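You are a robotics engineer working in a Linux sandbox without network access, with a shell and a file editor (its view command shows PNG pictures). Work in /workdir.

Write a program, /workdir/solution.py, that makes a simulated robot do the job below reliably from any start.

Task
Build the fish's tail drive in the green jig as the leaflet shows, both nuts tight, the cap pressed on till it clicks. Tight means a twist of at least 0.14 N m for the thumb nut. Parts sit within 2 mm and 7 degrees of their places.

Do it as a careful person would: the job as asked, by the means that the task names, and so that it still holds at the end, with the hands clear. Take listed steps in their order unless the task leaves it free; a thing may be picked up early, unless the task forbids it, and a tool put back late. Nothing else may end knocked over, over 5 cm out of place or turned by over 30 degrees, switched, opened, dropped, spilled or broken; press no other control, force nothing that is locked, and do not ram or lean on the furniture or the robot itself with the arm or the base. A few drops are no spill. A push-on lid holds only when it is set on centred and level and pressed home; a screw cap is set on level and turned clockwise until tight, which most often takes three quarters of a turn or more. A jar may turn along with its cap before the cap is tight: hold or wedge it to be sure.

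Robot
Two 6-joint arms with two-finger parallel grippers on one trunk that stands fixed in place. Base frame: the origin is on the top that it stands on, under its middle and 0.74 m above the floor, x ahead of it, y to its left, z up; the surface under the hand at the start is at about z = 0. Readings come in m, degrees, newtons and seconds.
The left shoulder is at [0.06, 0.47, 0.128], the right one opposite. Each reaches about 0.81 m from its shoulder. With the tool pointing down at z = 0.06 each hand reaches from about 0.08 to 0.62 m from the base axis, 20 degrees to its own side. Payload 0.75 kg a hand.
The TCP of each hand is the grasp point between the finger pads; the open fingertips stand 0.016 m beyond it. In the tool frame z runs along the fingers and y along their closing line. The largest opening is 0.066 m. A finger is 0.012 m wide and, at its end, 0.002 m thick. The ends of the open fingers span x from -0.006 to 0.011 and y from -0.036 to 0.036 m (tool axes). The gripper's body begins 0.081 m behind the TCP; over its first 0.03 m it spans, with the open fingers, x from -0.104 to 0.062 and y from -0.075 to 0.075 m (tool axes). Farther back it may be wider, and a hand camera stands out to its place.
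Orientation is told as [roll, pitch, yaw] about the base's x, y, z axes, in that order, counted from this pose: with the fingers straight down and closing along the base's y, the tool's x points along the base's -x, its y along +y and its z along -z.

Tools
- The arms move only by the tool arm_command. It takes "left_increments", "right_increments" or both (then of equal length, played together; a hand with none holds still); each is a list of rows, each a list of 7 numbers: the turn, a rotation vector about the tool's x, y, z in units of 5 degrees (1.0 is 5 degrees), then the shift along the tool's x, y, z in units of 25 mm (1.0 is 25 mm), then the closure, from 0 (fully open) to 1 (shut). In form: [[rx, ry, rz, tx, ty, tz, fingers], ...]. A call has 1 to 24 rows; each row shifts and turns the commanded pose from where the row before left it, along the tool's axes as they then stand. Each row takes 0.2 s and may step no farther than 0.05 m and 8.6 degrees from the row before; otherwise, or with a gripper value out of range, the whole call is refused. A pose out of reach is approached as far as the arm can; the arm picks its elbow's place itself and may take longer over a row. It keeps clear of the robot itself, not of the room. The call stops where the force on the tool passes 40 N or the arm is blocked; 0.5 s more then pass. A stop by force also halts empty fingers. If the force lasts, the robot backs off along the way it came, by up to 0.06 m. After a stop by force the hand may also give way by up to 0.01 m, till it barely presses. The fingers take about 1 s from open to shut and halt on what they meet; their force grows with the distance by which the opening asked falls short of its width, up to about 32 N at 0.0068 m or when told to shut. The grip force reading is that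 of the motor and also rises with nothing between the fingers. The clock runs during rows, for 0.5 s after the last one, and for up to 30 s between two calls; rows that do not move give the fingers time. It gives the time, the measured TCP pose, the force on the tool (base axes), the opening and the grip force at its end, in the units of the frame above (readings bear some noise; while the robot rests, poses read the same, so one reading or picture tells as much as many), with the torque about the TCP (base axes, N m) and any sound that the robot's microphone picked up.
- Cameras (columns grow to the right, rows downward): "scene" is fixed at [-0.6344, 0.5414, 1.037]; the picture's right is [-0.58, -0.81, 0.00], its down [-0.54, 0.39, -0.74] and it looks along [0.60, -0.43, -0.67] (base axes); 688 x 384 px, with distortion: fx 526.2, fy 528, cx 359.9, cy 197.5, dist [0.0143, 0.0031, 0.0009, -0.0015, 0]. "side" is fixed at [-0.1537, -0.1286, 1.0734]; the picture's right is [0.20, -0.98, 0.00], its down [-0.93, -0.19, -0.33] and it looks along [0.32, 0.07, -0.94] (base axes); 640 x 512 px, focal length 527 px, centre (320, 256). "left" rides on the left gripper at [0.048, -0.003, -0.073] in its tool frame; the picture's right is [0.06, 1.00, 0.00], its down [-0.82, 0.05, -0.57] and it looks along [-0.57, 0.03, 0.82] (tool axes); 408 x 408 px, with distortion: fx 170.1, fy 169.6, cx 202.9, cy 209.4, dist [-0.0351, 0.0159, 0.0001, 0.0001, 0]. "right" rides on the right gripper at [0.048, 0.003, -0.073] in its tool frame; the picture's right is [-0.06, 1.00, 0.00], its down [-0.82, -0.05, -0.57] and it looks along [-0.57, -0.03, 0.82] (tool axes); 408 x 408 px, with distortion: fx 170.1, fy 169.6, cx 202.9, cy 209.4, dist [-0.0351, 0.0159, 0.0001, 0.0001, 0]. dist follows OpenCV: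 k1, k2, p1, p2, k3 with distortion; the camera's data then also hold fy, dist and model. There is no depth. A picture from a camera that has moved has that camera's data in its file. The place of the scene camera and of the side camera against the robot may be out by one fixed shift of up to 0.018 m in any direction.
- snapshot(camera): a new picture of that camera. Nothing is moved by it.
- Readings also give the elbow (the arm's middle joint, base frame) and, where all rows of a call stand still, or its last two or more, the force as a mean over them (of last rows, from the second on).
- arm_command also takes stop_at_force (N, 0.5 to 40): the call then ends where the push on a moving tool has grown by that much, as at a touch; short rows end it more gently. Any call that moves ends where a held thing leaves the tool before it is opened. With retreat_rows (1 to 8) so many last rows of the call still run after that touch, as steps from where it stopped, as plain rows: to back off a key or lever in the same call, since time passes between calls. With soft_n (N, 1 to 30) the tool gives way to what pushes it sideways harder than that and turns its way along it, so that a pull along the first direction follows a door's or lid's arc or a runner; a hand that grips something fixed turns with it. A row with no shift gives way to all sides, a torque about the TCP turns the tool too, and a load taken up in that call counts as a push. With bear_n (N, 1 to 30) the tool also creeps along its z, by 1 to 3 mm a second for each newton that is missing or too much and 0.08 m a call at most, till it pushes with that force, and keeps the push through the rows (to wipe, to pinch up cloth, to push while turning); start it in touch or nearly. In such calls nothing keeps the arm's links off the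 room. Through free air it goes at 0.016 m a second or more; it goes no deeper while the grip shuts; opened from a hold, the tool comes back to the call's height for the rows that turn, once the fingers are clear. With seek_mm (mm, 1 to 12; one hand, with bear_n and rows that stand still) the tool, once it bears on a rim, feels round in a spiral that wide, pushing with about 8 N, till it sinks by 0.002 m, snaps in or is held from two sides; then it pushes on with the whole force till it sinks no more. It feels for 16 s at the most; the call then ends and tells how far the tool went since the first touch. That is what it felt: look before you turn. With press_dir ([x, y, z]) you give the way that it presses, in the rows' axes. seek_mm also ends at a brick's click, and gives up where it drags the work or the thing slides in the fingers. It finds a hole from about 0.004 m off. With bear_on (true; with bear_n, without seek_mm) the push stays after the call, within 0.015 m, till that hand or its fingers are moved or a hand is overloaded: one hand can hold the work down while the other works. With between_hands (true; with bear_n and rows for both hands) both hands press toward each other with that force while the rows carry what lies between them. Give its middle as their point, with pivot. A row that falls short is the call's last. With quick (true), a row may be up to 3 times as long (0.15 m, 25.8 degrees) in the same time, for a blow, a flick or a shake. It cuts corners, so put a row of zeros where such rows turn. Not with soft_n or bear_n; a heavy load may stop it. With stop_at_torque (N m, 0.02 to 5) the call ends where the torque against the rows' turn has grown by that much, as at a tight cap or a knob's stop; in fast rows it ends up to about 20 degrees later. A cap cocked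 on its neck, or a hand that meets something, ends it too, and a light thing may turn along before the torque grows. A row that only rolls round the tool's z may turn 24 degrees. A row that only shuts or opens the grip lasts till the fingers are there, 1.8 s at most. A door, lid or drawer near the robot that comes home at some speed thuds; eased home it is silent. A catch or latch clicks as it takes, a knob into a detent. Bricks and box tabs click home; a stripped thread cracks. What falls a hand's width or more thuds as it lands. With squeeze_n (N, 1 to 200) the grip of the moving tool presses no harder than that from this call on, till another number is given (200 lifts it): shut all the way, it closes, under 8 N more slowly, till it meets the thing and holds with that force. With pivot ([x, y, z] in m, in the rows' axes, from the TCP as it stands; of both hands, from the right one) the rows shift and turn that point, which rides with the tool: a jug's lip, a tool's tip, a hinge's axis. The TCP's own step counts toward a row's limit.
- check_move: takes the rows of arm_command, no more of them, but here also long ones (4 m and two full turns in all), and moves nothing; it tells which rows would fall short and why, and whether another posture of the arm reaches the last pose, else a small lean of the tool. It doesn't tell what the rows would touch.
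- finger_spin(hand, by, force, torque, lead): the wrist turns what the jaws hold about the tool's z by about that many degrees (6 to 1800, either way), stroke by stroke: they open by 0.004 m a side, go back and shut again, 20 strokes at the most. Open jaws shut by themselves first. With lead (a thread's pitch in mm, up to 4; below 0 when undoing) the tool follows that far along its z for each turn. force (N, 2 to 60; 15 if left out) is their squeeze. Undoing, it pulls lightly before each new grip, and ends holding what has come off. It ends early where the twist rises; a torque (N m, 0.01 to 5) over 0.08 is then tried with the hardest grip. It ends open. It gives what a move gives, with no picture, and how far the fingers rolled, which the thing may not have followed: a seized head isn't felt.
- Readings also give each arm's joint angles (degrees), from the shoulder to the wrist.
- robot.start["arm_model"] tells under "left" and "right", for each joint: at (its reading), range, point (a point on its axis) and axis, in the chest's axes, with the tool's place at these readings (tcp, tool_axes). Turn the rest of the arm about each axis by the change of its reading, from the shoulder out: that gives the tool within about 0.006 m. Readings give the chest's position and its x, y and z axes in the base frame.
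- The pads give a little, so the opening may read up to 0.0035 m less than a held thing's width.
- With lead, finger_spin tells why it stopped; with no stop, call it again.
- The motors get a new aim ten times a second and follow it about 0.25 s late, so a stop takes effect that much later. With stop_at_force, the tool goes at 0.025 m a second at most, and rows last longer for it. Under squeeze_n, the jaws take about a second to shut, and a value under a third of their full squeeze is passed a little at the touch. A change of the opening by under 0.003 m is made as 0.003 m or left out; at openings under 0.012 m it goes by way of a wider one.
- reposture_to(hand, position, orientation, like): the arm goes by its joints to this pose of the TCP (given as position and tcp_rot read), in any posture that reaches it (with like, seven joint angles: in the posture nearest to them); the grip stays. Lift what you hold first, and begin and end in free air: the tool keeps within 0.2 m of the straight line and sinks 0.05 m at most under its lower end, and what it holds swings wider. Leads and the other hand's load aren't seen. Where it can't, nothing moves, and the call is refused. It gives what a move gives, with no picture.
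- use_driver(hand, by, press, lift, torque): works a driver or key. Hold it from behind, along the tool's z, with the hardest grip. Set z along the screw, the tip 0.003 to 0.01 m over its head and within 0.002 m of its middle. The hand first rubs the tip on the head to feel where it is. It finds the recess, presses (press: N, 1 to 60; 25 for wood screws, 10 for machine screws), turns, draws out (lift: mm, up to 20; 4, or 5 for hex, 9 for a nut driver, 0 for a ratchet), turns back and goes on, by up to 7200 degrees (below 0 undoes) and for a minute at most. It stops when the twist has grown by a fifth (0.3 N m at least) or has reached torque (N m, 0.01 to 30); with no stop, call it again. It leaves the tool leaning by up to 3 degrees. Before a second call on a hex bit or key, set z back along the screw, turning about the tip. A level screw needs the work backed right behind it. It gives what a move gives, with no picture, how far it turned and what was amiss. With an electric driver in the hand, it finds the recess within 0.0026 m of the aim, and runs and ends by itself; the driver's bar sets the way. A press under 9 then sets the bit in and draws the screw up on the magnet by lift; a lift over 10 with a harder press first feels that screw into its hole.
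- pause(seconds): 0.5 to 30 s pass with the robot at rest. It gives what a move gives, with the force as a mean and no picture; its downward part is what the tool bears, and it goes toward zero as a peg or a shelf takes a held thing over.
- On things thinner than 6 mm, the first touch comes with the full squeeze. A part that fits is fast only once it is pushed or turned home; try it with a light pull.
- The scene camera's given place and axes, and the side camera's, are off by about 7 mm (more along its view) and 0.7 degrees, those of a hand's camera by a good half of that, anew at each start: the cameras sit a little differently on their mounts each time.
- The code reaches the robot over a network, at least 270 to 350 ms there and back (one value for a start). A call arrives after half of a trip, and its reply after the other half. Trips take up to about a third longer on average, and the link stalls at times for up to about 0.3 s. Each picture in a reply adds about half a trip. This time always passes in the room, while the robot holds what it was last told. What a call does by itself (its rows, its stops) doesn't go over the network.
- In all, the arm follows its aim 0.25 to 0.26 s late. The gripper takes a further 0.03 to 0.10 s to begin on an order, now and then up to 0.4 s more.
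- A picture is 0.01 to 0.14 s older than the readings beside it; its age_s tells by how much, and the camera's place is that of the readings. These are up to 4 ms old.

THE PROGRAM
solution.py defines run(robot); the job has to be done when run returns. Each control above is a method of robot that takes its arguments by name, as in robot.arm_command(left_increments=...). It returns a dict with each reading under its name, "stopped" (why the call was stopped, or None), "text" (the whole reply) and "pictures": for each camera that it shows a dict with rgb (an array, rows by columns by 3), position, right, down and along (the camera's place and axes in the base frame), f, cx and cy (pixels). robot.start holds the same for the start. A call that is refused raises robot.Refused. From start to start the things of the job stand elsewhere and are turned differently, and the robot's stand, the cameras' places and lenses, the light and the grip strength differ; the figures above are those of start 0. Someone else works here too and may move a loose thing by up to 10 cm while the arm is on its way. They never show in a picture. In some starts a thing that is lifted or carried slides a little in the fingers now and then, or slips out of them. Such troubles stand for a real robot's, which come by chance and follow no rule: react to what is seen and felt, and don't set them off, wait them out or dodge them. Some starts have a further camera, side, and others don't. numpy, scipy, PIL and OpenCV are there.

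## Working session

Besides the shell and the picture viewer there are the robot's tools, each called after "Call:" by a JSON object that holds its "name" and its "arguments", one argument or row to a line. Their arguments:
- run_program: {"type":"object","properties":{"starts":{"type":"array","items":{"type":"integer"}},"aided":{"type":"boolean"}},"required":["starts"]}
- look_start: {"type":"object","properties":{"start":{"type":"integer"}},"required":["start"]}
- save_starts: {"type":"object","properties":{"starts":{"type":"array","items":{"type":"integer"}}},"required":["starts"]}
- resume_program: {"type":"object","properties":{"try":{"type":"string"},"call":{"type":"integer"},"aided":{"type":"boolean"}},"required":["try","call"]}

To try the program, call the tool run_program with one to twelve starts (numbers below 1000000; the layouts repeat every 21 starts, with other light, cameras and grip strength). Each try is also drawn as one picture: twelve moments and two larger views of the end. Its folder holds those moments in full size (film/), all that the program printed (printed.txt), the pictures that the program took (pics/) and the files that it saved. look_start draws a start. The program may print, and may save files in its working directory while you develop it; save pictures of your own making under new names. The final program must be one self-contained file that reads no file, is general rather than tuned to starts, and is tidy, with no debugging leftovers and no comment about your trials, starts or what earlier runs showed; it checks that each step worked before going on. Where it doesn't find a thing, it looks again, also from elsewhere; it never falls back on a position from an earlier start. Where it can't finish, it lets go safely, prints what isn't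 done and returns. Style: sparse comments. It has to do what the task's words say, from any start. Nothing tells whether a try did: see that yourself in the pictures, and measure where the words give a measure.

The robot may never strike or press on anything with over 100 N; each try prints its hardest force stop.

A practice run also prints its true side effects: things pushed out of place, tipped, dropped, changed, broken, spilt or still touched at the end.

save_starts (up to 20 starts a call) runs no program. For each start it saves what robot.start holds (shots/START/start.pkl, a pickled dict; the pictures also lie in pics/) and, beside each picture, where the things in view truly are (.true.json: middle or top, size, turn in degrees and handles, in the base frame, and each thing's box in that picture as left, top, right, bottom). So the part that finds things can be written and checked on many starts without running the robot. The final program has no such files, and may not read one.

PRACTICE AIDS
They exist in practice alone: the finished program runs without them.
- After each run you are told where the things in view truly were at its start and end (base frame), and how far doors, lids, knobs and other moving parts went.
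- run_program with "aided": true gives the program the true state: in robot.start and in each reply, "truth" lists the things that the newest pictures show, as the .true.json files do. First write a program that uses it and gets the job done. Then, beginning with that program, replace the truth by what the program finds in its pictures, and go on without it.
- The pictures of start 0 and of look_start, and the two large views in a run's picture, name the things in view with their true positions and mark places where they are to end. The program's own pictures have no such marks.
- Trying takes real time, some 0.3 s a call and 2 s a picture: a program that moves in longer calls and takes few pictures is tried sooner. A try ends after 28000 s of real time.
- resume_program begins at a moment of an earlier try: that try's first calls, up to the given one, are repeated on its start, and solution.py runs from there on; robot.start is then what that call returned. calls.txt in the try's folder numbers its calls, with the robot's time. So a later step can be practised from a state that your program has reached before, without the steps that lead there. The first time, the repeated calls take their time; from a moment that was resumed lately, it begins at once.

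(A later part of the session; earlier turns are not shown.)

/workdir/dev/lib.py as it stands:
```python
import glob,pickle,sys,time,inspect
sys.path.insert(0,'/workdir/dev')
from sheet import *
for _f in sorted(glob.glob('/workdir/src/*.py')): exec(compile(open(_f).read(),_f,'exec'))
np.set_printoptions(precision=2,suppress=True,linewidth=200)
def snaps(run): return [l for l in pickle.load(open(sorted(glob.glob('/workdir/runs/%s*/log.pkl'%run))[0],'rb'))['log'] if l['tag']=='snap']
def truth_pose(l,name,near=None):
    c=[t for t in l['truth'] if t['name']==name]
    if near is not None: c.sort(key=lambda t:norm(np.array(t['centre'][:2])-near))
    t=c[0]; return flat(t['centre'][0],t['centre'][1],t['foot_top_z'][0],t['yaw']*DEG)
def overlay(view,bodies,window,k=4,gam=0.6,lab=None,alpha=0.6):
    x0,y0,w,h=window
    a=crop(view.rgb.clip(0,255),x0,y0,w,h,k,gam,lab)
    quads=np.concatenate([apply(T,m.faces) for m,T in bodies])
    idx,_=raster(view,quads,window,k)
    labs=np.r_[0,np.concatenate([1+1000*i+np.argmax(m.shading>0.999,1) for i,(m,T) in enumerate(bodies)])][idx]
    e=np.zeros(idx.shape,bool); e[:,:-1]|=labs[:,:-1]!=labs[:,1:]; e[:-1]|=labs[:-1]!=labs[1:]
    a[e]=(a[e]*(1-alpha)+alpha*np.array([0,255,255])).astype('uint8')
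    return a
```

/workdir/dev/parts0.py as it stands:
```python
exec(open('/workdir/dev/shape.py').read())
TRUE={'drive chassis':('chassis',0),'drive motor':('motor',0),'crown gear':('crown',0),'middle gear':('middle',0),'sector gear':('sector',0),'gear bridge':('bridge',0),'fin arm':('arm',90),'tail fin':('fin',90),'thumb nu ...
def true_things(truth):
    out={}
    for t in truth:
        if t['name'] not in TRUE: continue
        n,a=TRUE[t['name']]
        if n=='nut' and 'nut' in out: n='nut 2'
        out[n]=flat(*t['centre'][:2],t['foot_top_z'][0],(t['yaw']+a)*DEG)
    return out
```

```bash
cd /workdir; tail -150 runs/068_start267/trace.txt | cut -c1-220 | head -120; cat dev/harness.py; cat dev/off.py; cat dev/ov.py
```

```text
[915]   EASE DOWN
[918]  seated fin pic 46 shares [0.43 0.7  0.65 0.  ] tool [-0.  -0.8 -0.1 -0.1 -0.1  0.1] col 0.64 off [ -2.1  -5.   -2.6  -2.    5.3 -16.9] TRUTH [162. -64.] yaw 195 tilt 13 z [ 53. 220.]
[919]    ?? MOVED fin [159. -65. 136.] [159. -55. 135.] tilt 18
[920]    ?? MOVED fin [159. -55. 135.] [160. -62. 136.] tilt 14
[922]    ?? MOVED fin [160. -62. 136.] [160. -55. 135.] tilt 18
[922]   SHUT FAILED gap 0.0
[923]    ?? MOVED fin [160. -55. 135.] [161. -62. 136.] tilt 14
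[923] PRINT the fin was not right down; trying again
[924] ==== install fin t=2320 cpu 351 mem 245
[930]  seated fin pic 47 shares [0.72 0.72 0.84 0.94] tool [ 0.2 -0.6  0.5 -0.1 -0.1 -0.1] col 0.96 off [ 0.5  0.3  2.5 -9.1 -6.2 -9.6] TRUTH [161. -62.] yaw 195 tilt 14 z [ 54. 219.]
[935]  seated fin pic 48 shares [ 0.22  0.68  0.48 -0.72] tool [ 0.  -1.   0.1 -0.2 -0.1  0. ] col 0.21 off [ -1.4   0.5   8.    1.5  12.1 -13.7] TRUTH [160. -64.] yaw 195 tilt 13 z [ 54. 218.]
[935]  CHECK fin 0.006915150715543193 TRUTH [160. -64.] yaw 195 tilt 13 z [ 54. 218.]
[935]   EASE DOWN
[938]  seated fin pic 49 shares [0.44 0.69 0.64 0.  ] tool [ 0.2 -0.6 -0.2 -0.2 -0.2  0.2] col 0.64 off [ -2.6  -4.8  -2.5  -1.9   5.3 -17. ] TRUTH [160. -64.] yaw 195 tilt 13 z [ 54. 219.]
[939]    ?? MOVED fin [161. -62. 136.] [159. -55. 135.] tilt 18
[940]    ?? MOVED fin [159. -55. 135.] [160. -62. 136.] tilt 14
[942]    ?? MOVED fin [160. -62. 136.] [160. -55. 135.] tilt 18
[942]   SHUT FAILED gap 0.0
[943]    ?? MOVED fin [160. -55. 135.] [160. -62. 136.] tilt 14
[948]  seated fin pic 50 shares [0.71 0.73 0.84 0.92] tool [ 0.3 -0.4  0.4 -0.2 -0.1 -0. ] col 0.96 off [ 0.5 -0.2  3.6 -8.6 -6.8 -9.5] TRUTH [160. -62.] yaw 195 tilt 14 z [ 54. 219.]
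[952]    ?? MOVED fin [160. -62. 136.] [158. -65. 136.] tilt 13
[953]  seated fin pic 51 shares [ 0.16  0.68  0.47 -1.6 ] tool [-0.  -1.5 -0.3  0.1 -0.1 -0. ] col 0.23 off [  0.2   0.5   0.8   0.5   0.4 -14. ] TRUTH [158. -65.] yaw 195 tilt 13 z [ 53. 220.]
[953]  CHECK fin 0.008389280112304331 TRUTH [158. -65.] yaw 195 tilt 13 z [ 53. 220.]
[953]   EASE DOWN
[956]  seated fin pic 52 shares [ 0.42  0.7   0.62 -0.89] tool [ 0.1 -0.6 -0.1 -0.1 -0.1  0.1] col 0.62 off [ -3.3  -4.3  -4.2  -1.3   7.2 -16. ] TRUTH [159. -65.] yaw 195 tilt 13 z [ 53. 220.]
[957]    ?? MOVED fin [158. -65. 136.] [158. -56. 135.] tilt 18
[958]    ?? MOVED fin [158. -56. 135.] [160. -62. 136.] tilt 14
[960]    ?? MOVED fin [160. -62. 136.] [159. -55. 135.] tilt 18
[960]   SHUT FAILED gap 0.0
[961]    ?? MOVED fin [159. -55. 135.] [160. -62. 136.] tilt 14
[961] PRINT the fin was not right down; trying again
[961] ==== install fin t=2455 cpu 407 mem 249
[966]  seated fin pic 53 shares [0.71 0.7  0.85 0.89] tool [ 0.4 -0.5  0.4 -0.1 -0.2 -0.1] col 0.96 off [  0.1   0.    3.5  -8.   -7.8 -11.7] TRUTH [160. -62.] yaw 195 tilt 14 z [ 54. 219.]
[971]  seated fin pic 54 shares [ 0.12  0.67  0.46 -0.9 ] tool [-0.1 -1.8  0.1  0.  -0.1 -0. ] col 0.16 off [ -0.   -0.8   6.9   1.8  11.1 -14.7] TRUTH [159. -64.] yaw 195 tilt 13 z [ 54. 218.]
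[971]  CHECK fin 0.008997212166263615 TRUTH [159. -64.] yaw 195 tilt 13 z [ 54. 218.]
[971]   EASE DOWN
[974]  seated fin pic 55 shares [0.49 0.69 0.58 0.  ] tool [-0.  -0.7  0.2 -0.2 -0.1  0.2] col 0.64 off [ -2.5  -5.   -0.9  -2.    4.  -17.8] TRUTH [160. -64.] yaw 195 tilt 13 z [ 54. 219.]
[975]    ?? MOVED fin [160. -62. 136.] [159. -55. 134.] tilt 18
[976]    ?? MOVED fin [159. -55. 134.] [160. -62. 136.] tilt 14
[978]    ?? MOVED fin [160. -62. 136.] [159. -55. 135.] tilt 18
[978]   SHUT FAILED gap 0.0
[979]    ?? MOVED fin [159. -55. 135.] [160. -62. 136.] tilt 14
[984]  seated fin pic 56 shares [0.7  0.72 0.86 0.91] tool [ 0.2 -0.5  0.4 -0.2 -0.3 -0.1] col 0.96 off [ 0.4  0.2  2.9 -8.7 -6.6 -9.7] TRUTH [160. -62.] yaw 195 tilt 14 z [ 54. 219.]
[989]  seated fin pic 57 shares [ 0.12  0.69  0.46 -0.86] tool [-0.1 -0.7  0.4 -0.2 -0.   0. ] col 0.20 off [ -0.6  -0.3   9.1   1.4  11.  -14.9] TRUTH [160. -64.] yaw 195 tilt 13 z [ 54. 218.]
[989]  CHECK fin 0.0075796241699399285 TRUTH [160. -64.] yaw 195 tilt 13 z [ 54. 218.]
[989]   EASE DOWN
[992]  seated fin pic 58 shares [0.44 0.71 0.66 0.  ] tool [-0.1 -0.8 -0.3 -0.2 -0.2  0.1] col 0.65 off [ -1.9  -5.3  -0.9  -2.    4.9 -17.6] TRUTH [161. -64.] yaw 195 tilt 13 z [ 53. 219.]
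[993]    ?? MOVED fin [160. -62. 136.] [159. -56. 135.] tilt 18
[994]    ?? MOVED fin [159. -56. 135.] [160. -62. 136.] tilt 14
[996]    ?? MOVED fin [160. -62. 136.] [160. -56. 135.] tilt 18
[996]   SHUT FAILED gap 0.0
[997]    ?? MOVED fin [160. -56. 135.] [161. -62. 136.] tilt 14
[997] PRINT the fin was not right down; trying again
[997] ==== install fin t=2596 cpu 470 mem 253
[1002]  seated fin pic 59 shares [0.73 0.73 0.82 0.94] tool [ 0.4 -0.4  0.5 -0.1 -0.2 -0.1] col 0.96 off [ 0.6  0.   2.6 -9.1 -6.1 -8.9] TRUTH [161. -62.] yaw 195 tilt 14 z [ 54. 219.]
[1007]  seated fin pic 60 shares [ 0.16  0.63  0.39 -0.33] tool [ 0.  -0.7  0.1 -0.2 -0.1  0. ] col 0.20 off [  0.1  -0.2  -0.2  -0.1   0.3 -13.5] TRUTH [160. -64.] yaw 195 tilt 13 z [ 54. 218.]
[1007]  CHECK fin 0.006934023024874521 TRUTH [160. -64.] yaw 195 tilt 13 z [ 54. 218.]
[1007]   EASE DOWN
[1010]  seated fin pic 61 shares [0.46 0.71 0.59 0.  ] tool [-0.1 -0.8 -0.1 -0.2 -0.1  0.1] col 0.65 off [ -2.   -5.2  -1.3  -2.1   4.7 -17.3] TRUTH [161. -64.] yaw 195 tilt 13 z [ 54. 219.]
[1011]    ?? MOVED fin [161. -62. 136.] [159. -55. 135.] tilt 18
[1012]    ?? MOVED fin [159. -55. 135.] [160. -62. 136.] tilt 14
[1014]    ?? MOVED fin [160. -62. 136.] [160. -55. 135.] tilt 18
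[1014]   SHUT FAILED gap 0.0
[1015]    ?? MOVED fin [160. -55. 135.] [160. -62. 136.] tilt 14
[1021]  seated fin pic 62 shares [0.72 0.74 0.87 0.95] tool [ 0.5 -0.5  0.1 -0.2 -0.2 -0.1] col 0.96 off [  0.6  -0.7   3.3 -10.   -4.9  -6.8] TRUTH [160. -62.] yaw 195 tilt 14 z [ 54. 219.]
[1026]  seated fin pic 63 shares [ 0.12  0.67  0.39 -0.93] tool [-0.3 -0.6  0.3 -0.2 -0.1 -0.1] col 0.20 off [  0.5  -0.5   9.6   1.3  10.3 -14.5] TRUTH [160. -63.] yaw 195 tilt 13 z [ 54. 218.]
[1026]  CHECK fin 0.006797022292332444 TRUTH [160. -63.] yaw 195 tilt 13 z [ 54. 218.]
[1026]   EASE DOWN
[1029]  seated fin pic 64 shares [0.46 0.7  0.62 0.  ] tool [-0.1 -0.7 -0.1 -0.2 -0.1  0.1] col 0.64 off [ -2.8  -4.7  -0.6  -2.1   5.  -17.1] TRUTH [160. -64.] yaw 195 tilt 13 z [ 54. 218.]
[1030]    ?? MOVED fin [160. -62. 136.] [159. -55. 135.] tilt 18
[1031]    ?? MOVED fin [159. -55. 135.] [160. -62. 136.] tilt 14
[1033]    ?? MOVED fin [160. -62. 136.] [160. -55. 135.] tilt 18
[1033]   SHUT FAILED gap 0.0
[1034]    ?? MOVED fin [160. -55. 135.] [161. -62. 136.] tilt 14
[1034] PRINT the fin was not right down; trying again
[1034] ==== install fin t=2744 cpu 537 mem 259
[1039]  seated fin pic 65 shares [0.71 0.74 0.85 0.93] tool [ 0.1 -0.6  0.5 -0.1 -0.1 -0.1] col 0.96 off [ 0.4 -0.3  2.7 -9.8 -5.6 -8. ] TRUTH [161. -62.] yaw 195 tilt 14 z [ 54. 219.]
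[1044]  seated fin pic 66 shares [ 0.21  0.66  0.47 -0.64] tool [ 0.2 -1.1  0.2 -0.2 -0.1 -0. ] col 0.22 off [ -1.2   0.4   8.3   1.4  10.8 -13.3] TRUTH [160. -64.] yaw 195 tilt 13 z [ 54. 218.]
[1044]  CHECK fin 0.00672897635515729 TRUTH [160. -64.] yaw 195 tilt 13 z [ 54. 218.]
[1044]   EASE DOWN
[1047]  seated fin pic 67 shares [0.48 0.7  0.61 0.  ] tool [-0.2 -0.6 -0.1 -0.2 -0.2  0.1] col 0.64 off [ -2.1  -4.9  -0.8  -2.2   4.1 -17.1] TRUTH [161. -64.] yaw 195 tilt 13 z [ 53. 219.]
[1048]    ?? MOVED fin [161. -62. 136.] [159. -55. 135.] tilt 18
[1049]    ?? MOVED fin [159. -55. 135.] [160. -62. 136.] tilt 14
[1051]    ?? MOVED fin [160. -62. 136.] [160. -55. 135.] tilt 18
[1051]   SHUT FAILED gap 0.0
[1052]    ?? MOVED fin [160. -55. 135.] [160. -62. 136.] tilt 14
[1057]  seated fin pic 68 shares [0.66 0.74 0.83 0.92] tool [-0.  -0.3  0.4 -0.1 -0.1  0. ] col 0.96 off [ 0.4 -0.2  3.1 -9.  -6.5 -9.3] TRUTH [160. -62.] yaw 195 tilt 14 z [ 54. 219.]
[1062]  seated fin pic 69 shares [ 0.11  0.7   0.39 -1.63] tool [-0.1 -1.   0.1 -0.3 -0.1 -0. ] col 0.21 off [  0.1   0.3   8.8  -0.1  -0.  -14.7] TRUTH [160. -64.] yaw 195 tilt 13 z [ 54. 218.]
[1062]  CHECK fin 0.0076944214534816514 TRUTH [160. -64.] yaw 195 tilt 13 z [ 54. 218.]
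[1062]   EASE DOWN
[1065]  seated fin pic 70 shares [0.46 0.68 0.65 0.  ] tool [-0.2 -0.8 -0.1 -0.2 -0.1  0.1] col 0.65 off [ -2.2  -4.8  -1.7  -2.2   4.7 -15.8] TRUTH [161. -64.] yaw 195 tilt 13 z [ 54. 219.]
[1066]    ?? MOVED fin [160. -62. 136.] [159. -54. 134.] tilt 19
[1067]    ?? MOVED fin [159. -54. 134.] [160. -62. 136.] tilt 14
[1069]    ?? MOVED fin [160. -62. 136.] [160. -54. 134.] tilt 19
[1069]   SHUT FAILED gap 0.0
[1070]    ?? MOVED fin [160. -54. 134.] [160. -62. 136.] tilt 14
[1070] PRINT the fin was not right down; trying again
[1070] ==== install fin t=2880 cpu 595 mem 259
[1075]  seated fin pic 71 shares [0.69 0.74 0.85 0.9 ] tool [ 0.2 -0.4  0.5 -0.1 -0.2 -0. ] col 0.96 off [ 0.3  0.   2.9 -9.5 -6.1 -9. ] TRUTH [160. -62.] yaw 195 tilt 14 z [ 54. 219.]
[1080]  seated fin pic 72 shares [ 0.21  0.69  0.46 -1.01] tool [-0.1 -0.7  0.2 -0.3 -0.1  0. ] col 0.24 off [ -0.5   0.6   5.9   1.5  11.6 -13.7] TRUTH [160. -64.] yaw 195 tilt 13 z [ 54. 218.]
[1080]  CHECK fin 0.007355786843934124 TRUTH [160. -64.] yaw 195 tilt 13 z [ 54. 218.]
[1080]   EASE DOWN
[1083]  seated fin pic 73 shares [0.44 0.71 0.61 0.  ] tool [-0.  -0.7  0.1 -0.1 -0.   0.1] col 0.63 off [ -2.4  -5.   -3.4  -1.9   5.9 -16.1] TRUTH [161. -64.] yaw 195 tilt 13 z [ 53. 219.]
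[1084]    ?? MOVED fin [160. -62. 136.] [159. -56. 135.] tilt 18
[1085]    ?? MOVED fin [159. -56. 135.] [160. -62. 136.] tilt 14
[1087]    ?? MOVED fin [160. -62. 136.] [160. -56. 135.] tilt 18
[1087]   SHUT FAILED gap 0.0
[1088]    ?? MOVED fin [160. -56. 135.] [161. -62. 136.] tilt 14
[1093]  seated fin pic 74 shares [0.73 0.74 0.84 0.93] tool [ 0.4 -0.4  0.7 -0.2 -0.3 -0.1] col 0.96 off [ 0.6 -0.5  2.9 -9.9 -4.9 -6.8] TRUTH [161. -62.] yaw 195 tilt 14 z [ 54. 219.]
[1098]  seated fin pic 75 shares [ 0.12  0.67  0.46 -0.67] tool [-0.3 -1.1  0.2 -0.3 -0.2 -0. ] col 0.22 off [ -0.5  -0.4   8.3   1.6  11.2 -14.7] TRUTH [160. -64.] yaw 195 tilt 13 z [ 54. 218.]
[1098]  CHECK fin 0.006453305681682899 TRUTH [160. -64.] yaw 195 tilt 13 z [ 54. 218.]
[1098]   EASE DOWN
[1101]  seated fin pic 76 shares [0.44 0.69 0.65 0.  ] tool [-0.  -0.9 -0.1 -0.2 -0.1  0.1] col 0.65 off [ -2.4  -4.9  -1.6  -1.7   5.8 -16.8] TRUTH [161. -64.] yaw 195 tilt 13 z [ 54. 219.]
[1102]    ?? MOVED fin [161. -62. 136.] [159. -56. 135.] tilt 18
[1103]    ?? MOVED fin [159. -56. 135.] [160. -62. 136.] tilt 14
[1105]    ?? MOVED fin [160. -62. 136.] [160. -56. 135.] tilt 18
[1105]   SHUT FAILED gap 0.0
[1106]    ?? MOVED fin [160. -56. 135.] [161. -62. 136.] tilt 14
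[1106] PRINT the fin was not right down; trying again
[1106] ==== install fin t=3011 cpu 648 mem 263
# dev logging around the real code
exec(open('/workdir/dev/lib.py').read()); exec(open('/workdir/dev/parts0.py').read())
U=np.r_[[1e3]*3,[1/DEG]*3]
LOG=[]; NOTE=['']; CALLS=[0]
class Spy:
    def __init__(s,robot): s.r=robot; s.start=robot.start; s.Refused=robot.Refused; s.truth=robot.start.get('truth'); s.time=robot.start['time']
    def __getattr__(s,name):
        f=getattr(s.r,name)
        def call(**kw):
            CALLS[0]+=1
            r=f(**kw)
            if name=='snapshot': s.picture=r['pictures'][kw['camera']]; s.truth=r.get('truth') or s.truth
            s.time=r.get('time',s.time)
            return r
        return call
_look=look
def look(arm):
    v=_look(arm); r=arm.rig.robot; v.n=len(LOG)
    LOG.append(dict(pic=r.picture,hand=arm.hand,q=arm.q,gap=arm.gap,truth=r.truth,note=NOTE[0],call=CALLS[0],load=arm.load)); return v
def draw(s,name=None,k=2):
    v=s.view; a=overlay(v,list(zip(s.meshes,s.poses(s.x))),(0,0,408,408),k,0.7,'%d %s'%(v.n,NOTE[0]),0.45)
    cv2.imwrite(name or 'ov_%03d.jpg'%v.n,a)
def dump(job):
    pickle.dump(dict(log=LOG,moves=MOVES,start=job.rig.robot.start,arms={a.hand:dict(errors=a.errors,mount=a.mount,blur=a.blur,table=a.table) for a in job.arms},things=job.things),open('log.pkl','wb'))
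def save_state(job,name):
    c=job.calibration
    st=dict(arms=[{k:v for k,v in vars(a).items() if k!='rig'} for a in job.arms],
            job={k:v for k,v in vars(job).items() if k not in('rig','arms','views','calibration') and not callable(v)},
            cal={**{k:v for k,v in vars(c).items() if k not in('arms','records')},'records':{k:(v[0].hand,*v[1:]) for k,v in c.records.items()}})
    for a in st['arms']: a['chain']=vars(a['chain'])
    st['start']=job.rig.robot.start; st['call']=CALLS[0]
    pickle.dump(st,open('state_%s.pkl'%name,'wb')); globals().get('P',print)('STATE',name,'call',CALLS[0],'t=%.0f'%job.rig.robot.time)
def load_state(job,path):
    st=pickle.load(open(path,'rb'))
    for a,d in zip(job.arms,st['arms']):
        d=dict(d); vars(a.chain).update(d.pop('chain')); vars(a).update(d); a.take(job.rig.robot.start)
    vars(job).update(st['job']); job.upset=getattr(job,'upset',set()); job.area=job.area or Delaunay([T[:2,3] for T in job.things.values()]); c=job.calibration=Calibration(job.arms,st['cal']['first']); vars(c).update(st['cal'])
    c.records={k:(job.arms[v[0]=='right'],*v[1:]) for k,v in c.records.items()}
def resume(robot,run,name,cls=None):
    import os
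    d=sorted(glob.glob('/workdir/runs/%s*'%run))[0]; spy=Spy.__new__(Spy); spy.r=robot; spy.Refused=robot.Refused; spy.time=0
    st=pickle.load(open(d+'/state_%s.pkl'%name,'rb'))
    spy.start=dict(st.get('start') or pickle.load(open(d+'/log.pkl','rb'))['start']); spy.truth=spy.start.get('truth')
    CALLS[0]=st.get('call',55)
    r=spy.pause(seconds=.5); spy.start.update({k:v for k,v in r.items() if k not in('pictures','truth','arm_model')})
    job=(cls or Table)(spy); load_state(job,d+'/state_%s.pkl'%name); return job
MOVES=[]
_send=Arm.send
def send(self,aims,**kw):
    q0=self.q
    try: _send(self,aims,**kw)
    finally: MOVES.append(dict(hand=self.hand,aims=np.array(aims),q0=q0,q=self.q,force=self.force,note=NOTE[0],call=CALLS[0],torque=self.rig.reply.get(self.hand+'_moment')))
Arm.send=send
# offline job from a saved state
exec(open('/workdir/dev/harness.py').read())
class Dead:
    Refused=KeyError
    def __init__(s,start): s.start=start
    def check_move(s,**k): return {'text':''}
def offline(run,name,cls=None):
    d=sorted(glob.glob('/workdir/runs/%s*'%run))[0]; st=pickle.load(open(d+'/state_%s.pkl'%name,'rb'))
    job=(cls or Fitter)(Dead(st['start'])); load_state(job,d+'/state_%s.pkl'%name)
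    for a,s in zip(job.arms,st['arms']): a.q=s['q']; a.gap=s['gap']
    return job
def logged_view(job,run,n):
    d=sorted(glob.glob('/workdir/runs/%s*'%run))[0]
    if d not in _logs: _logs[d]=pickle.load(open(d+'/log.pkl','rb'))['log']
    l=_logs[d][n]; v=View(l['pic']); v.arm=job.arms[l['hand']=='right']; v.q=l['q']; v.gap=l['gap']; v.n=n; v.log=l
    return register(v)
_logs={}
import sys,glob,cv2,numpy as np,pickle
# ov.py run x0 y0 w h k n... : raw crop (top) and overlay (bottom)
RUN=sorted(glob.glob('/workdir/runs/%s*'%sys.argv[1]))[0]; x0,y0,w,h=map(int,sys.argv[2:6]); k=float(sys.argv[6]); ns=list(map(int,sys.argv[7:]))
exec(open('/workdir/dev/lib.py').read())
L=pickle.load(open(RUN+'/log.pkl','rb'))['log']; top=[];bot=[]
for n in ns:
    a=crop(View(L[n]['pic']).rgb.clip(0,255),x0,y0,w,h,k,0.6,n); top.append(a)
    o=cv2.imread(RUN+'/ov_%03d.jpg'%n)
    bot.append(np.zeros_like(a) if o is None else cv2.resize(o[2*y0:2*(y0+h),2*x0:2*(x0+w)],a.shape[1::-1],interpolation=cv2.INTER_CUBIC))
cv2.imwrite('/workdir/v/a.jpg',np.vstack([np.hstack(top),np.hstack(bot)]))
```

```bash
cd /workdir; cat dev/trace.py; head -70 runs/068_start267/trace.txt | cut -c1-220
```

```text
# tracing wrappers for the build layer
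exec(open('/workdir/dev/harness.py').read())
import functools,traceback,resource
TR=open('trace.txt','w')
def P(*a): print('[%d]'%CALLS[0],*a,file=TR,flush=True)
def truth_of(job,name,near):
    c=[t for t in (job.rig.robot.truth or []) if TRUE.get(t['name'],[0])[0]==kind(name)]
    if not c: return ''
    t=min(c,key=lambda t:norm(np.array(t['centre'][:2])-near[:2,3]))
    return 'TRUTH %s yaw %.0f tilt %.0f z %s'%(np.array(t['centre'][:2])*1e3,t['yaw']+TRUE[t['name']][1],t['tilt'],np.array(t['foot_top_z'])*1e3)
def pz(T): return '%s yaw %.1f tilt %.1f'%((T[:3,3]*1e3).round(1),(np.arctan2(T[1,2],T[0,2]) if tumbled(T) else yaw_of(T))/DEG,tilt_of(T)/DEG)
def r1(v): return np.round(v,1)
def hook(cls,name,after=None,before=None):
    f=getattr(cls,name)
    def g(self,*a,**k):
        b=before(self,*a,**k) if before else None
        r=f(self,*a,**k)
        if after: after(self,r,b,*a,**k)
        return r
    setattr(cls,name,g)
def _loose(job,s,b,arm,name,reach):
    if s: draw(s); P(' loose',name,'pic',s.view.n,'share %.2f'%s.share(),'moved',r1(untwist(inv(b)@job.things[name])*U),pz(job.things[name]),truth_of(job,name,b))
    else: P(' loose',name,'NOT SEEN pic',len(LOG)-1,truth_of(job,name,b))
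hook(Picker,'sight_loose',_loose,lambda job,arm,name,reach:job.things[name])
hook(Planner,'plan',lambda job,r,b,name:sys._getframe(2).f_code.co_name=='approach' and P('plan',name,'cost %.1f'%r[0],r[1] and r[1].hand,r[1] and 'yaw %.0f lean %.0f width %.0f'%(heading(r[2])/DEG,(np.pi-tilt_of(r[2]))/DEG,r[3]*1e3)))
def _pick(job,arm,b,name):
    s=HELD[0]; draw(s); P(' held',name,'pic',s.view.n,'share %.2f'%s.share(),'change',r1(s.x[7:14]*np.r_[U,1e3]),'gap %.1f'%(arm.gap*1e3),truth_of(job,name,arm.tool)); HELD[0]=None
hook(Picker,'pick',_pick)
HELD=[None]
def _slid(job,r,b,s):
    if len(s.bodies)==1: HELD[0]=s
    if r is not None: P('   SLID',s.view.n,r1(untwist(shift(-PAD,0,.004-TIP)@r@inv(s.placed(0))@shift(PAD,0,TIP-.004))*U))
hook(Picker,'slid',_slid)
def _works(job,r,b,view,bodies,name):
    arm=view.arm; s,seat=r
    if not bodies[0].held: return
    draw(s); P(' works',name,'pic',s.view.n,'shares',np.array([s.share(k) for k in range(len(s.bodies))]),'tool',r1(s.x[:6]*U),'first',r1(s.x[7:14]*np.r_[U,1e3]),'off',r1(untwist(inv(seat)@arm.tool@s.placed(0))*U))
hook(Builder,'sight_works',_works)
def _seated(job,r,b,view,name):
    s,off=r; draw(s); P(' seated',name,'pic',view.n,'shares',np.array([s.share(k) for k in range(len(s.bodies))]),'tool',r1(s.x[:6]*U),'col %.2f'%s.coloured(),'off',r1(untwist(off)*U),truth_of(job,name,job.seat(name)))
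hook(Builder,'sight_seated',_seated)
LAST=[None]
def _offset(job,r,b,arm,seat):
    if LAST[0]!=CALLS[0]: P('   offset',r1(np.array(r)*1e3),'xy',r1(((arm.tool@arm.load[1])[:2,3]-seat[:2,3])*1e3),'F',arm.force)
    LAST[0]=CALLS[0]
hook(Builder,'offset',_offset)
hook(Builder,'wiggle',None,lambda job,*a:P('   WIGGLE'))
hook(Builder,'offer',lambda job,r,b,*a:r is None and P('   NOT ENTERED'),lambda job,arm,yaw,nudge,seek:P('  OFFER',nudge[:2]*1e3))
hook(Builder,'lower',lambda job,r,b,*a:r or P('   NOT LOWERED'))
hook(Builder,'ease_down',None,lambda job,*a:P('  EASE DOWN'))
hook(Builder,'let_go',None,lambda job,arm:P('  LET GO swing %.1f'%(job.swing/DEG)))
hook(Picker,'put_down',None,lambda job,*a:P('  PUT BACK'))
hook(Planner,'berth',lambda job,r,b,arm:P('  BERTH',pz(r),'cpu %.0f'%(time.process_time()-b)),lambda job,arm:time.process_time())
hook(Picker,'make_room',lambda job,r,b,spot,cost:b is not None and norm(b-job.things['fin'])>1e-4 and P(' ROOM',pz(b),'->',pz(job.things['fin'])),lambda job,spot,cost:job.things.get('fin'))
hook(Picker,'shut',lambda job,r,b,arm,name,grip,width:arm.load or P('  SHUT FAILED gap %.1f'%(r*1e3)))
hook(Arm,'reaches',lambda arm,r,b,goal:r or P('  NO REACH'))
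hook(Arm,'feel',lambda arm,r,b,**k:P('   SEEK went',r1((arm.tool-b)[:3,3]*1e3),'F',arm.force),lambda arm,**k:arm.tool)
hook(Arm,'sync',lambda arm,r,b:sys._getframe(2).f_code.co_name=='feel' and P('   sync moved',r1((arm.tool-b[0])[:3,3]*1e3),'F before',b[1]),lambda arm:(arm.tool,arm.force))
hook(Arm,'roll',lambda arm,r,b,angle,step,**k:P('   roll %.0f ->%.1f twist %.2f'%(angle/DEG,arm.q[5]*arm.chain.clockwise/DEG,arm.twist),'' if r else arm.rig.reply['stopped'][:60]) if angle>13*DEG or abs(arm.twist)>.075 else None)
hook(Builder,'inspect',lambda job,r,b,arm,name,rise=0:P(' CHECK',name,r,truth_of(job,name,job.seat(name))))
hook(Picker,'examine',None,lambda job,name:P(' EXAMINE',name))
hook(Picker,'hunt',lambda job,r,b,arm,name:P(' HUNTED',name,pz(job.things[name]),truth_of(job,name,job.things[name])),lambda job,arm,name:P(' HUNT',name))
def _note(tag):
    def f(job,name=''): NOTE[0]=tag+' '+name; P('====',NOTE[0],'t=%.0f'%job.rig.robot.time,'cpu %.0f'%time.process_time(),'mem %.0f'%(resource.getrusage(0).ru_maxrss/1e3))
    return f
hook(Builder,'install',lambda job,r,b,name:save_state(job,name.replace(' ','')),_note('install'))
hook(Fitter,'tighten',lambda job,r,b,name:save_state(job,'tight'+name[-1]),_note('tighten'))
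hook(Fitter,'press_cap',lambda job,r,b:save_state(job,'pressed'),_note('press'))
hook(Finder,'take_stock',lambda job,r,b:(save_state(job,'stock'),P('missing',[n for n in LOOSE if n not in job.things])))
_call=Rig.call; KNOWN={}
def call(self,control,**k):
    r=_call(self,control,**k)
    if r.get('heard') or r['stopped']: P('   !!',r.get('heard') or '',(r['stopped'] or '')[:200])
    held=[kind(a.load[0]) for a in self.arms if a.load]
    for t in r.get('truth') or []:
        n=TRUE.get(t['name'],[t['name']])[0]; c=np.array(t['centre']); old=KNOWN.setdefault(n,[])
        if n in held: KNOWN[n]=[]; continue
        if len(old)>=1+(n=='nut') and min(norm(c-o) for o in old)>.0035:
            k=int(np.argmin([norm(c-o) for o in old])); P('   ?? MOVED',n,old[k]*1e3,c*1e3,'tilt',t['tilt']); old[k]=c
        elif all(norm(c-o)>.0035 for o in old): old.append(c)
    return r
Rig.call=call
_print=print
def print(*a,**k):
    _print(*a,**k)
    if 'file' not in k: P('PRINT',*a)
def guarded(job,f):
    try: f()
    except BaseException as e:
        P('END',traceback.format_exc()); _print('FAILED at',NOTE[0],repr(e)[:200])
    else: P('END ok'); _print('finished')
    finally: dump(job)
    job.leave()
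[653] ==== install fin t=1382 cpu 1 mem 100
[653]  EXAMINE fin
[656]  loose fin pic 0 share 0.65 moved [ 0.2 -3.6 -3.7  3.8 -0.5 10.8] [ 263.1 -366.6   11.2] yaw -49.4 tilt 88.2 TRUTH [ 314. -432.] yaw 118 tilt 88 z [-11.  45.]
[657] plan fin cost 0.7 right yaw -101 lean 50 width 11
[662]  loose fin pic 1 share 0.35 moved [-0.5 -1.3 -0.8  0.2  0.7  1.1] [ 262.8 -365.8   12.6] yaw -50.1 tilt 88.2 TRUTH [ 314. -432.] yaw 118 tilt 88 z [-11.  45.]
[666]  loose fin pic 2 share 0.48 moved [-0.2 -0.1  0.5  0.4  0.4 -0.3] [ 263.2 -366.    12.7] yaw -50.6 tilt 87.9 TRUTH [ 314. -431.] yaw 113 tilt 87 z [-12.  47.]
[668]  loose fin pic 3 share 0.49 moved [-0.7  0.2  0.6  0.5  0.7  0.2] [ 264.2 -366.    12.7] yaw -51.3 tilt 87.5 TRUTH [ 314. -432.] yaw 110 tilt 86 z [-12.  48.]
[670]  loose fin pic 4 share 0.48 moved [-0.7  0.1  0.8  0.2  0.5  0. ] [ 265.3 -366.1   12.8] yaw -51.8 tilt 87.4 TRUTH [ 314. -433.] yaw 109 tilt 86 z [-12.  49.]
[672]  loose fin pic 5 share 0.48 moved [-0.7  0.   0.2 -0.1  0.4  0. ] [ 265.9 -365.9   12.9] yaw -52.2 tilt 87.6 TRUTH [ 315. -433.] yaw 110 tilt 86 z [-12.  48.]
[676]  held fin pic 6 share 0.52 change [-0.9 -1.5  2.2 -0.   1.8 -1.3 -0.4] gap 10.4 TRUTH [ 318. -435.] yaw 111 tilt 87 z [13. 72.]
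[681]   OFFER [0. 0.]
[682]  works fin pic 7 shares [0.68 0.61 0.76 0.  ] tool [-2.8 -1.3  0.   0.3  0.1 -0.3] first [-0.1  0.3  0.1 -0.2 -0.4 -0.5 -0.8] off [-3.4 -2.3 20.8 -0.3 -0.5  0.2]
[683]    offset [ 1.3 18.6] xy [0.2 1.2] F [ 0.3 -0.4  1. ]
[685]    offset [ 2.1 16.5] xy [-1.2 -1.5] F [-1.2 -1.8 -0.6]
[687]    offset [ 3.  15.1] xy [-1.2 -2.4] F [-1.8  0.6 -1.1]
[689]  works fin pic 8 shares [0.61 0.32 0.28 0.69] tool [-3.3 -2.2  1.   0.7 -0.2  0. ] first [ 0.1  0.1 -0.3 -0.8 -0.2 -0.3 -0.7] off [-0.2  0.4  9.8 -1.3  0.6  0.9]
[689]    offset [ 1.  10.1] xy [-0.3  0.4] F [-1.2 -1.4 -2.1]
[691]  works fin pic 9 shares [ 0.7   0.49 -0.23  0.87] tool [-1.8 -0.8  0.3  0.6 -0.3 -0.1] first [ 0.  -0.  -0.2 -0.2 -0.3 -0.3 -0.8] off [ 0.4  0.9  5.7 -0.4 -0.5  2.1]
[691]    offset [2.2 6. ] xy [0.3 0.9] F [0.6 0.1 0.2]
[691]    WIGGLE
[694]  works fin pic 10 shares [0.59 0.42 0.62 0.  ] tool [-2.2 -1.7  0.2  0.4 -0.3  0.2] first [ 0.1  0.9 -0.5 -0.3 -0.5 -1.4 -0.8] off [-0.   2.   1.1 -0.2 -0.6 -1.1]
[694]    offset [2.7 1.5] xy [-0.1  2. ] F [-0.4  0.4  1.5]
[694]   LET GO swing 0.7
[702]  seated fin pic 11 shares [0.79 0.72 0.84 0.96] tool [ 1.2 -0.2  0.5 -0.1 -0.7 -0.1] col 0.99 off [ 0.9  0.3  2.1 -7.   0.5 -0.5] TRUTH [170. -66.] yaw 179 tilt 12 z [ 50. 224.]
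[706]    ?? MOVED fin [171. -65. 136.] [164. -65. 137.] tilt 12
[707]  seated fin pic 12 shares [0.29 0.56 0.58 0.48] tool [-0.2 -0.7  0.4 -0.2 -0.2 -0.1] col 0.15 off [-2.5  0.7  3.7  0.2 -9.8 -0.3] TRUTH [164. -65.] yaw 178 tilt 12 z [ 53. 220.]
[707]  CHECK fin 0.0024285290064828277 TRUTH [164. -65.] yaw 178 tilt 12 z [ 53. 220.]
[707]   EASE DOWN
[710]  seated fin pic 13 shares [0.46 0.69 0.69 0.32] tool [ 0.  -0.4 -0.  -0.1 -0.1  0.1] col 0.23 off [-1.8  0.9  5.1  0.3  1.3  0.4] TRUTH [164. -65.] yaw 178 tilt 12 z [ 53. 220.]
[711]    ?? MOVED fin [164. -65. 137.] [165. -57. 135.] tilt 17
[711]    ?? MOVED cap [165. -84.  62.] [165. -80.  62.] tilt 9
[712]    ?? MOVED fin [165. -57. 135.] [165. -64. 136.] tilt 13
[714]    ?? MOVED fin [165. -64. 136.] [165. -57. 135.] tilt 17
[714]   SHUT FAILED gap 0.0
[715]    ?? MOVED fin [165. -57. 135.] [165. -64. 136.] tilt 13
[720]  seated fin pic 14 shares [0.81 0.73 0.84 0.93] tool [ 0.5 -0.5  0.5 -0.3 -0.3 -0. ] col 0.99 off [ 0.5  1.   1.  -9.1 -2.4 -2.4] TRUTH [165. -64.] yaw 180 tilt 13 z [ 55. 218.]
[725]  seated fin pic 15 shares [0.31 0.53 0.67 0.18] tool [-0.  -0.5  0.4 -0.1 -0.2 -0.1] col 0.18 off [-0.2 -0.5  0.1 -0.7  0.1 -0.1] TRUTH [165. -64.] yaw 180 tilt 13 z [ 55. 218.]
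[725]  CHECK fin 0.002714053639974413 TRUTH [165. -64.] yaw 180 tilt 13 z [ 55. 218.]
[725]   EASE DOWN
[728]  seated fin pic 16 shares [0.39 0.69 0.65 0.57] tool [-0.2 -0.8  0.2 -0.2 -0.   0.1] col 0.22 off [-0.8  0.8  4.2  0.4  0.3  0.1] TRUTH [165. -64.] yaw 180 tilt 13 z [ 55. 218.]
[729]    ?? MOVED fin [165. -64. 136.] [165. -56. 135.] tilt 17
[730]    ?? MOVED fin [165. -56. 135.] [166. -64. 136.] tilt 13
[732]    ?? MOVED fin [166. -64. 136.] [166. -56. 135.] tilt 17
[732]   SHUT FAILED gap 0.0
[733]    ?? MOVED fin [166. -56. 135.] [166. -64. 136.] tilt 13
[733] PRINT the fin was not right down; trying again
[734] ==== install fin t=1635 cpu 79 mem 232
[739]  seated fin pic 17 shares [0.71 0.71 0.82 0.93] tool [ 1.1 -1.   0.5 -0.2 -0.6 -0. ] col 0.98 off [ 0.5  0.6 -1.6 -6.9  0.5  0.1] TRUTH [166. -64.] yaw 180 tilt 13 z [ 54. 219.]
[744]  seated fin pic 18 shares [0.35 0.51 0.66 0.29] tool [ 0.2 -0.8  0.5 -0.2 -0.  -0.1] col 0.20 off [-0.   0.7 -1.1 -0.1 -0.1  0.8] TRUTH [166. -64.] yaw 180 tilt 13 z [ 54. 219.]
[744]  CHECK fin 0.001 TRUTH [166. -64.] yaw 180 tilt 13 z [ 54. 219.]
[744]   EASE DOWN
[747]  seated fin pic 19 shares [0.42 0.7  0.66 0.48] tool [-0.  -0.5  0.2 -0.2 -0.1  0. ] col 0.22 off [-0.6  0.9  0.1  0.7  0.2  0.6] TRUTH [166. -64.] yaw 180 tilt 13 z [ 54. 219.]
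[748]    ?? MOVED arm [166. -83.  58.] [165. -79.  58.] tilt 12
[748]    ?? MOVED fin [166. -64. 136.] [166. -56. 135.] tilt 17
[749]    ?? MOVED fin [166. -56. 135.] [167. -64. 136.] tilt 13
[751]    ?? MOVED fin [167. -64. 136.] [167. -56. 135.] tilt 17
[751]   SHUT FAILED gap 0.0
[752]    ?? MOVED fin [167. -56. 135.] [167. -63. 136.] tilt 13
[758]  seated fin pic 20 shares [0.8  0.72 0.85 0.91] tool [ 0.5 -0.5  0.2 -0.1 -0.3 -0. ] col 0.99 off [ 0.8  0.9  1.2 -9.2 -1.3 -1.7] TRUTH [167. -64.] yaw 179 tilt 13 z [ 53. 220.]
[763]  seated fin pic 21 shares [0.24 0.53 0.53 0.24] tool [ 0.2 -0.6  0.5 -0.1 -0.3  0. ] col 0.14 off [ -1.1   1.1   3.3   0.6 -11.7   0.9] TRUTH [167. -64.] yaw 179 tilt 13 z [ 53. 220.]
[763]  CHECK fin 0.0021440416491855666 TRUTH [167. -64.] yaw 179 tilt 13 z [ 53. 220.]
[763]   EASE DOWN
[766]  seated fin pic 22 shares [0.38 0.69 0.64 0.34] tool [-0.1 -0.7  0.2 -0.2 -0.1  0. ] col 0.23 off [-0.6  0.9  1.2  0.8  0.8  0.5] TRUTH [167. -64.] yaw 179 tilt 13 z [ 53. 220.]
[767]    ?? MOVED fin [167. -63. 136.] [167. -56. 135.] tilt 17
[768]    ?? MOVED fin [167. -56. 135.] [167. -64. 136.] tilt 13
[770]    ?? MOVED fin [167. -64. 136.] [167. -56. 135.] tilt 18
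[770]   SHUT FAILED gap 0.0
[771]    ?? MOVED fin [167. -56. 135.] [167. -63. 136.] tilt 13
[771] PRINT the fin was not right down; trying again
[772] ==== install fin t=1769 cpu 130 mem 235
```

```bash
cd /workdir; export OMP_NUM_THREADS=1 OPENBLAS_NUM_THREADS=1; python dev/ov.py 068 0 0 408 408 0.9 11 12 13 49; cat dev/ed.py; cat dev/driver.py
```

```text
def sub(f,a,b,n=1):
    s=open('/workdir/src/'+f).read(); assert s.count(a)==n,(f,a,s.count(a)); open('/workdir/src/'+f,'w').write(s.replace(a,b))
def between(f,a,b,new):
    s=open('/workdir/src/'+f).read(); i=s.index(a); j=s.index(b,i) if b else len(s); open('/workdir/src/'+f,'w').write(s[:i]+new+s[j:])
exec(open('/workdir/dev/trace.py').read())
def run(robot):
    job=Fitter(Spy(robot))
    guarded(job,job.build)
```

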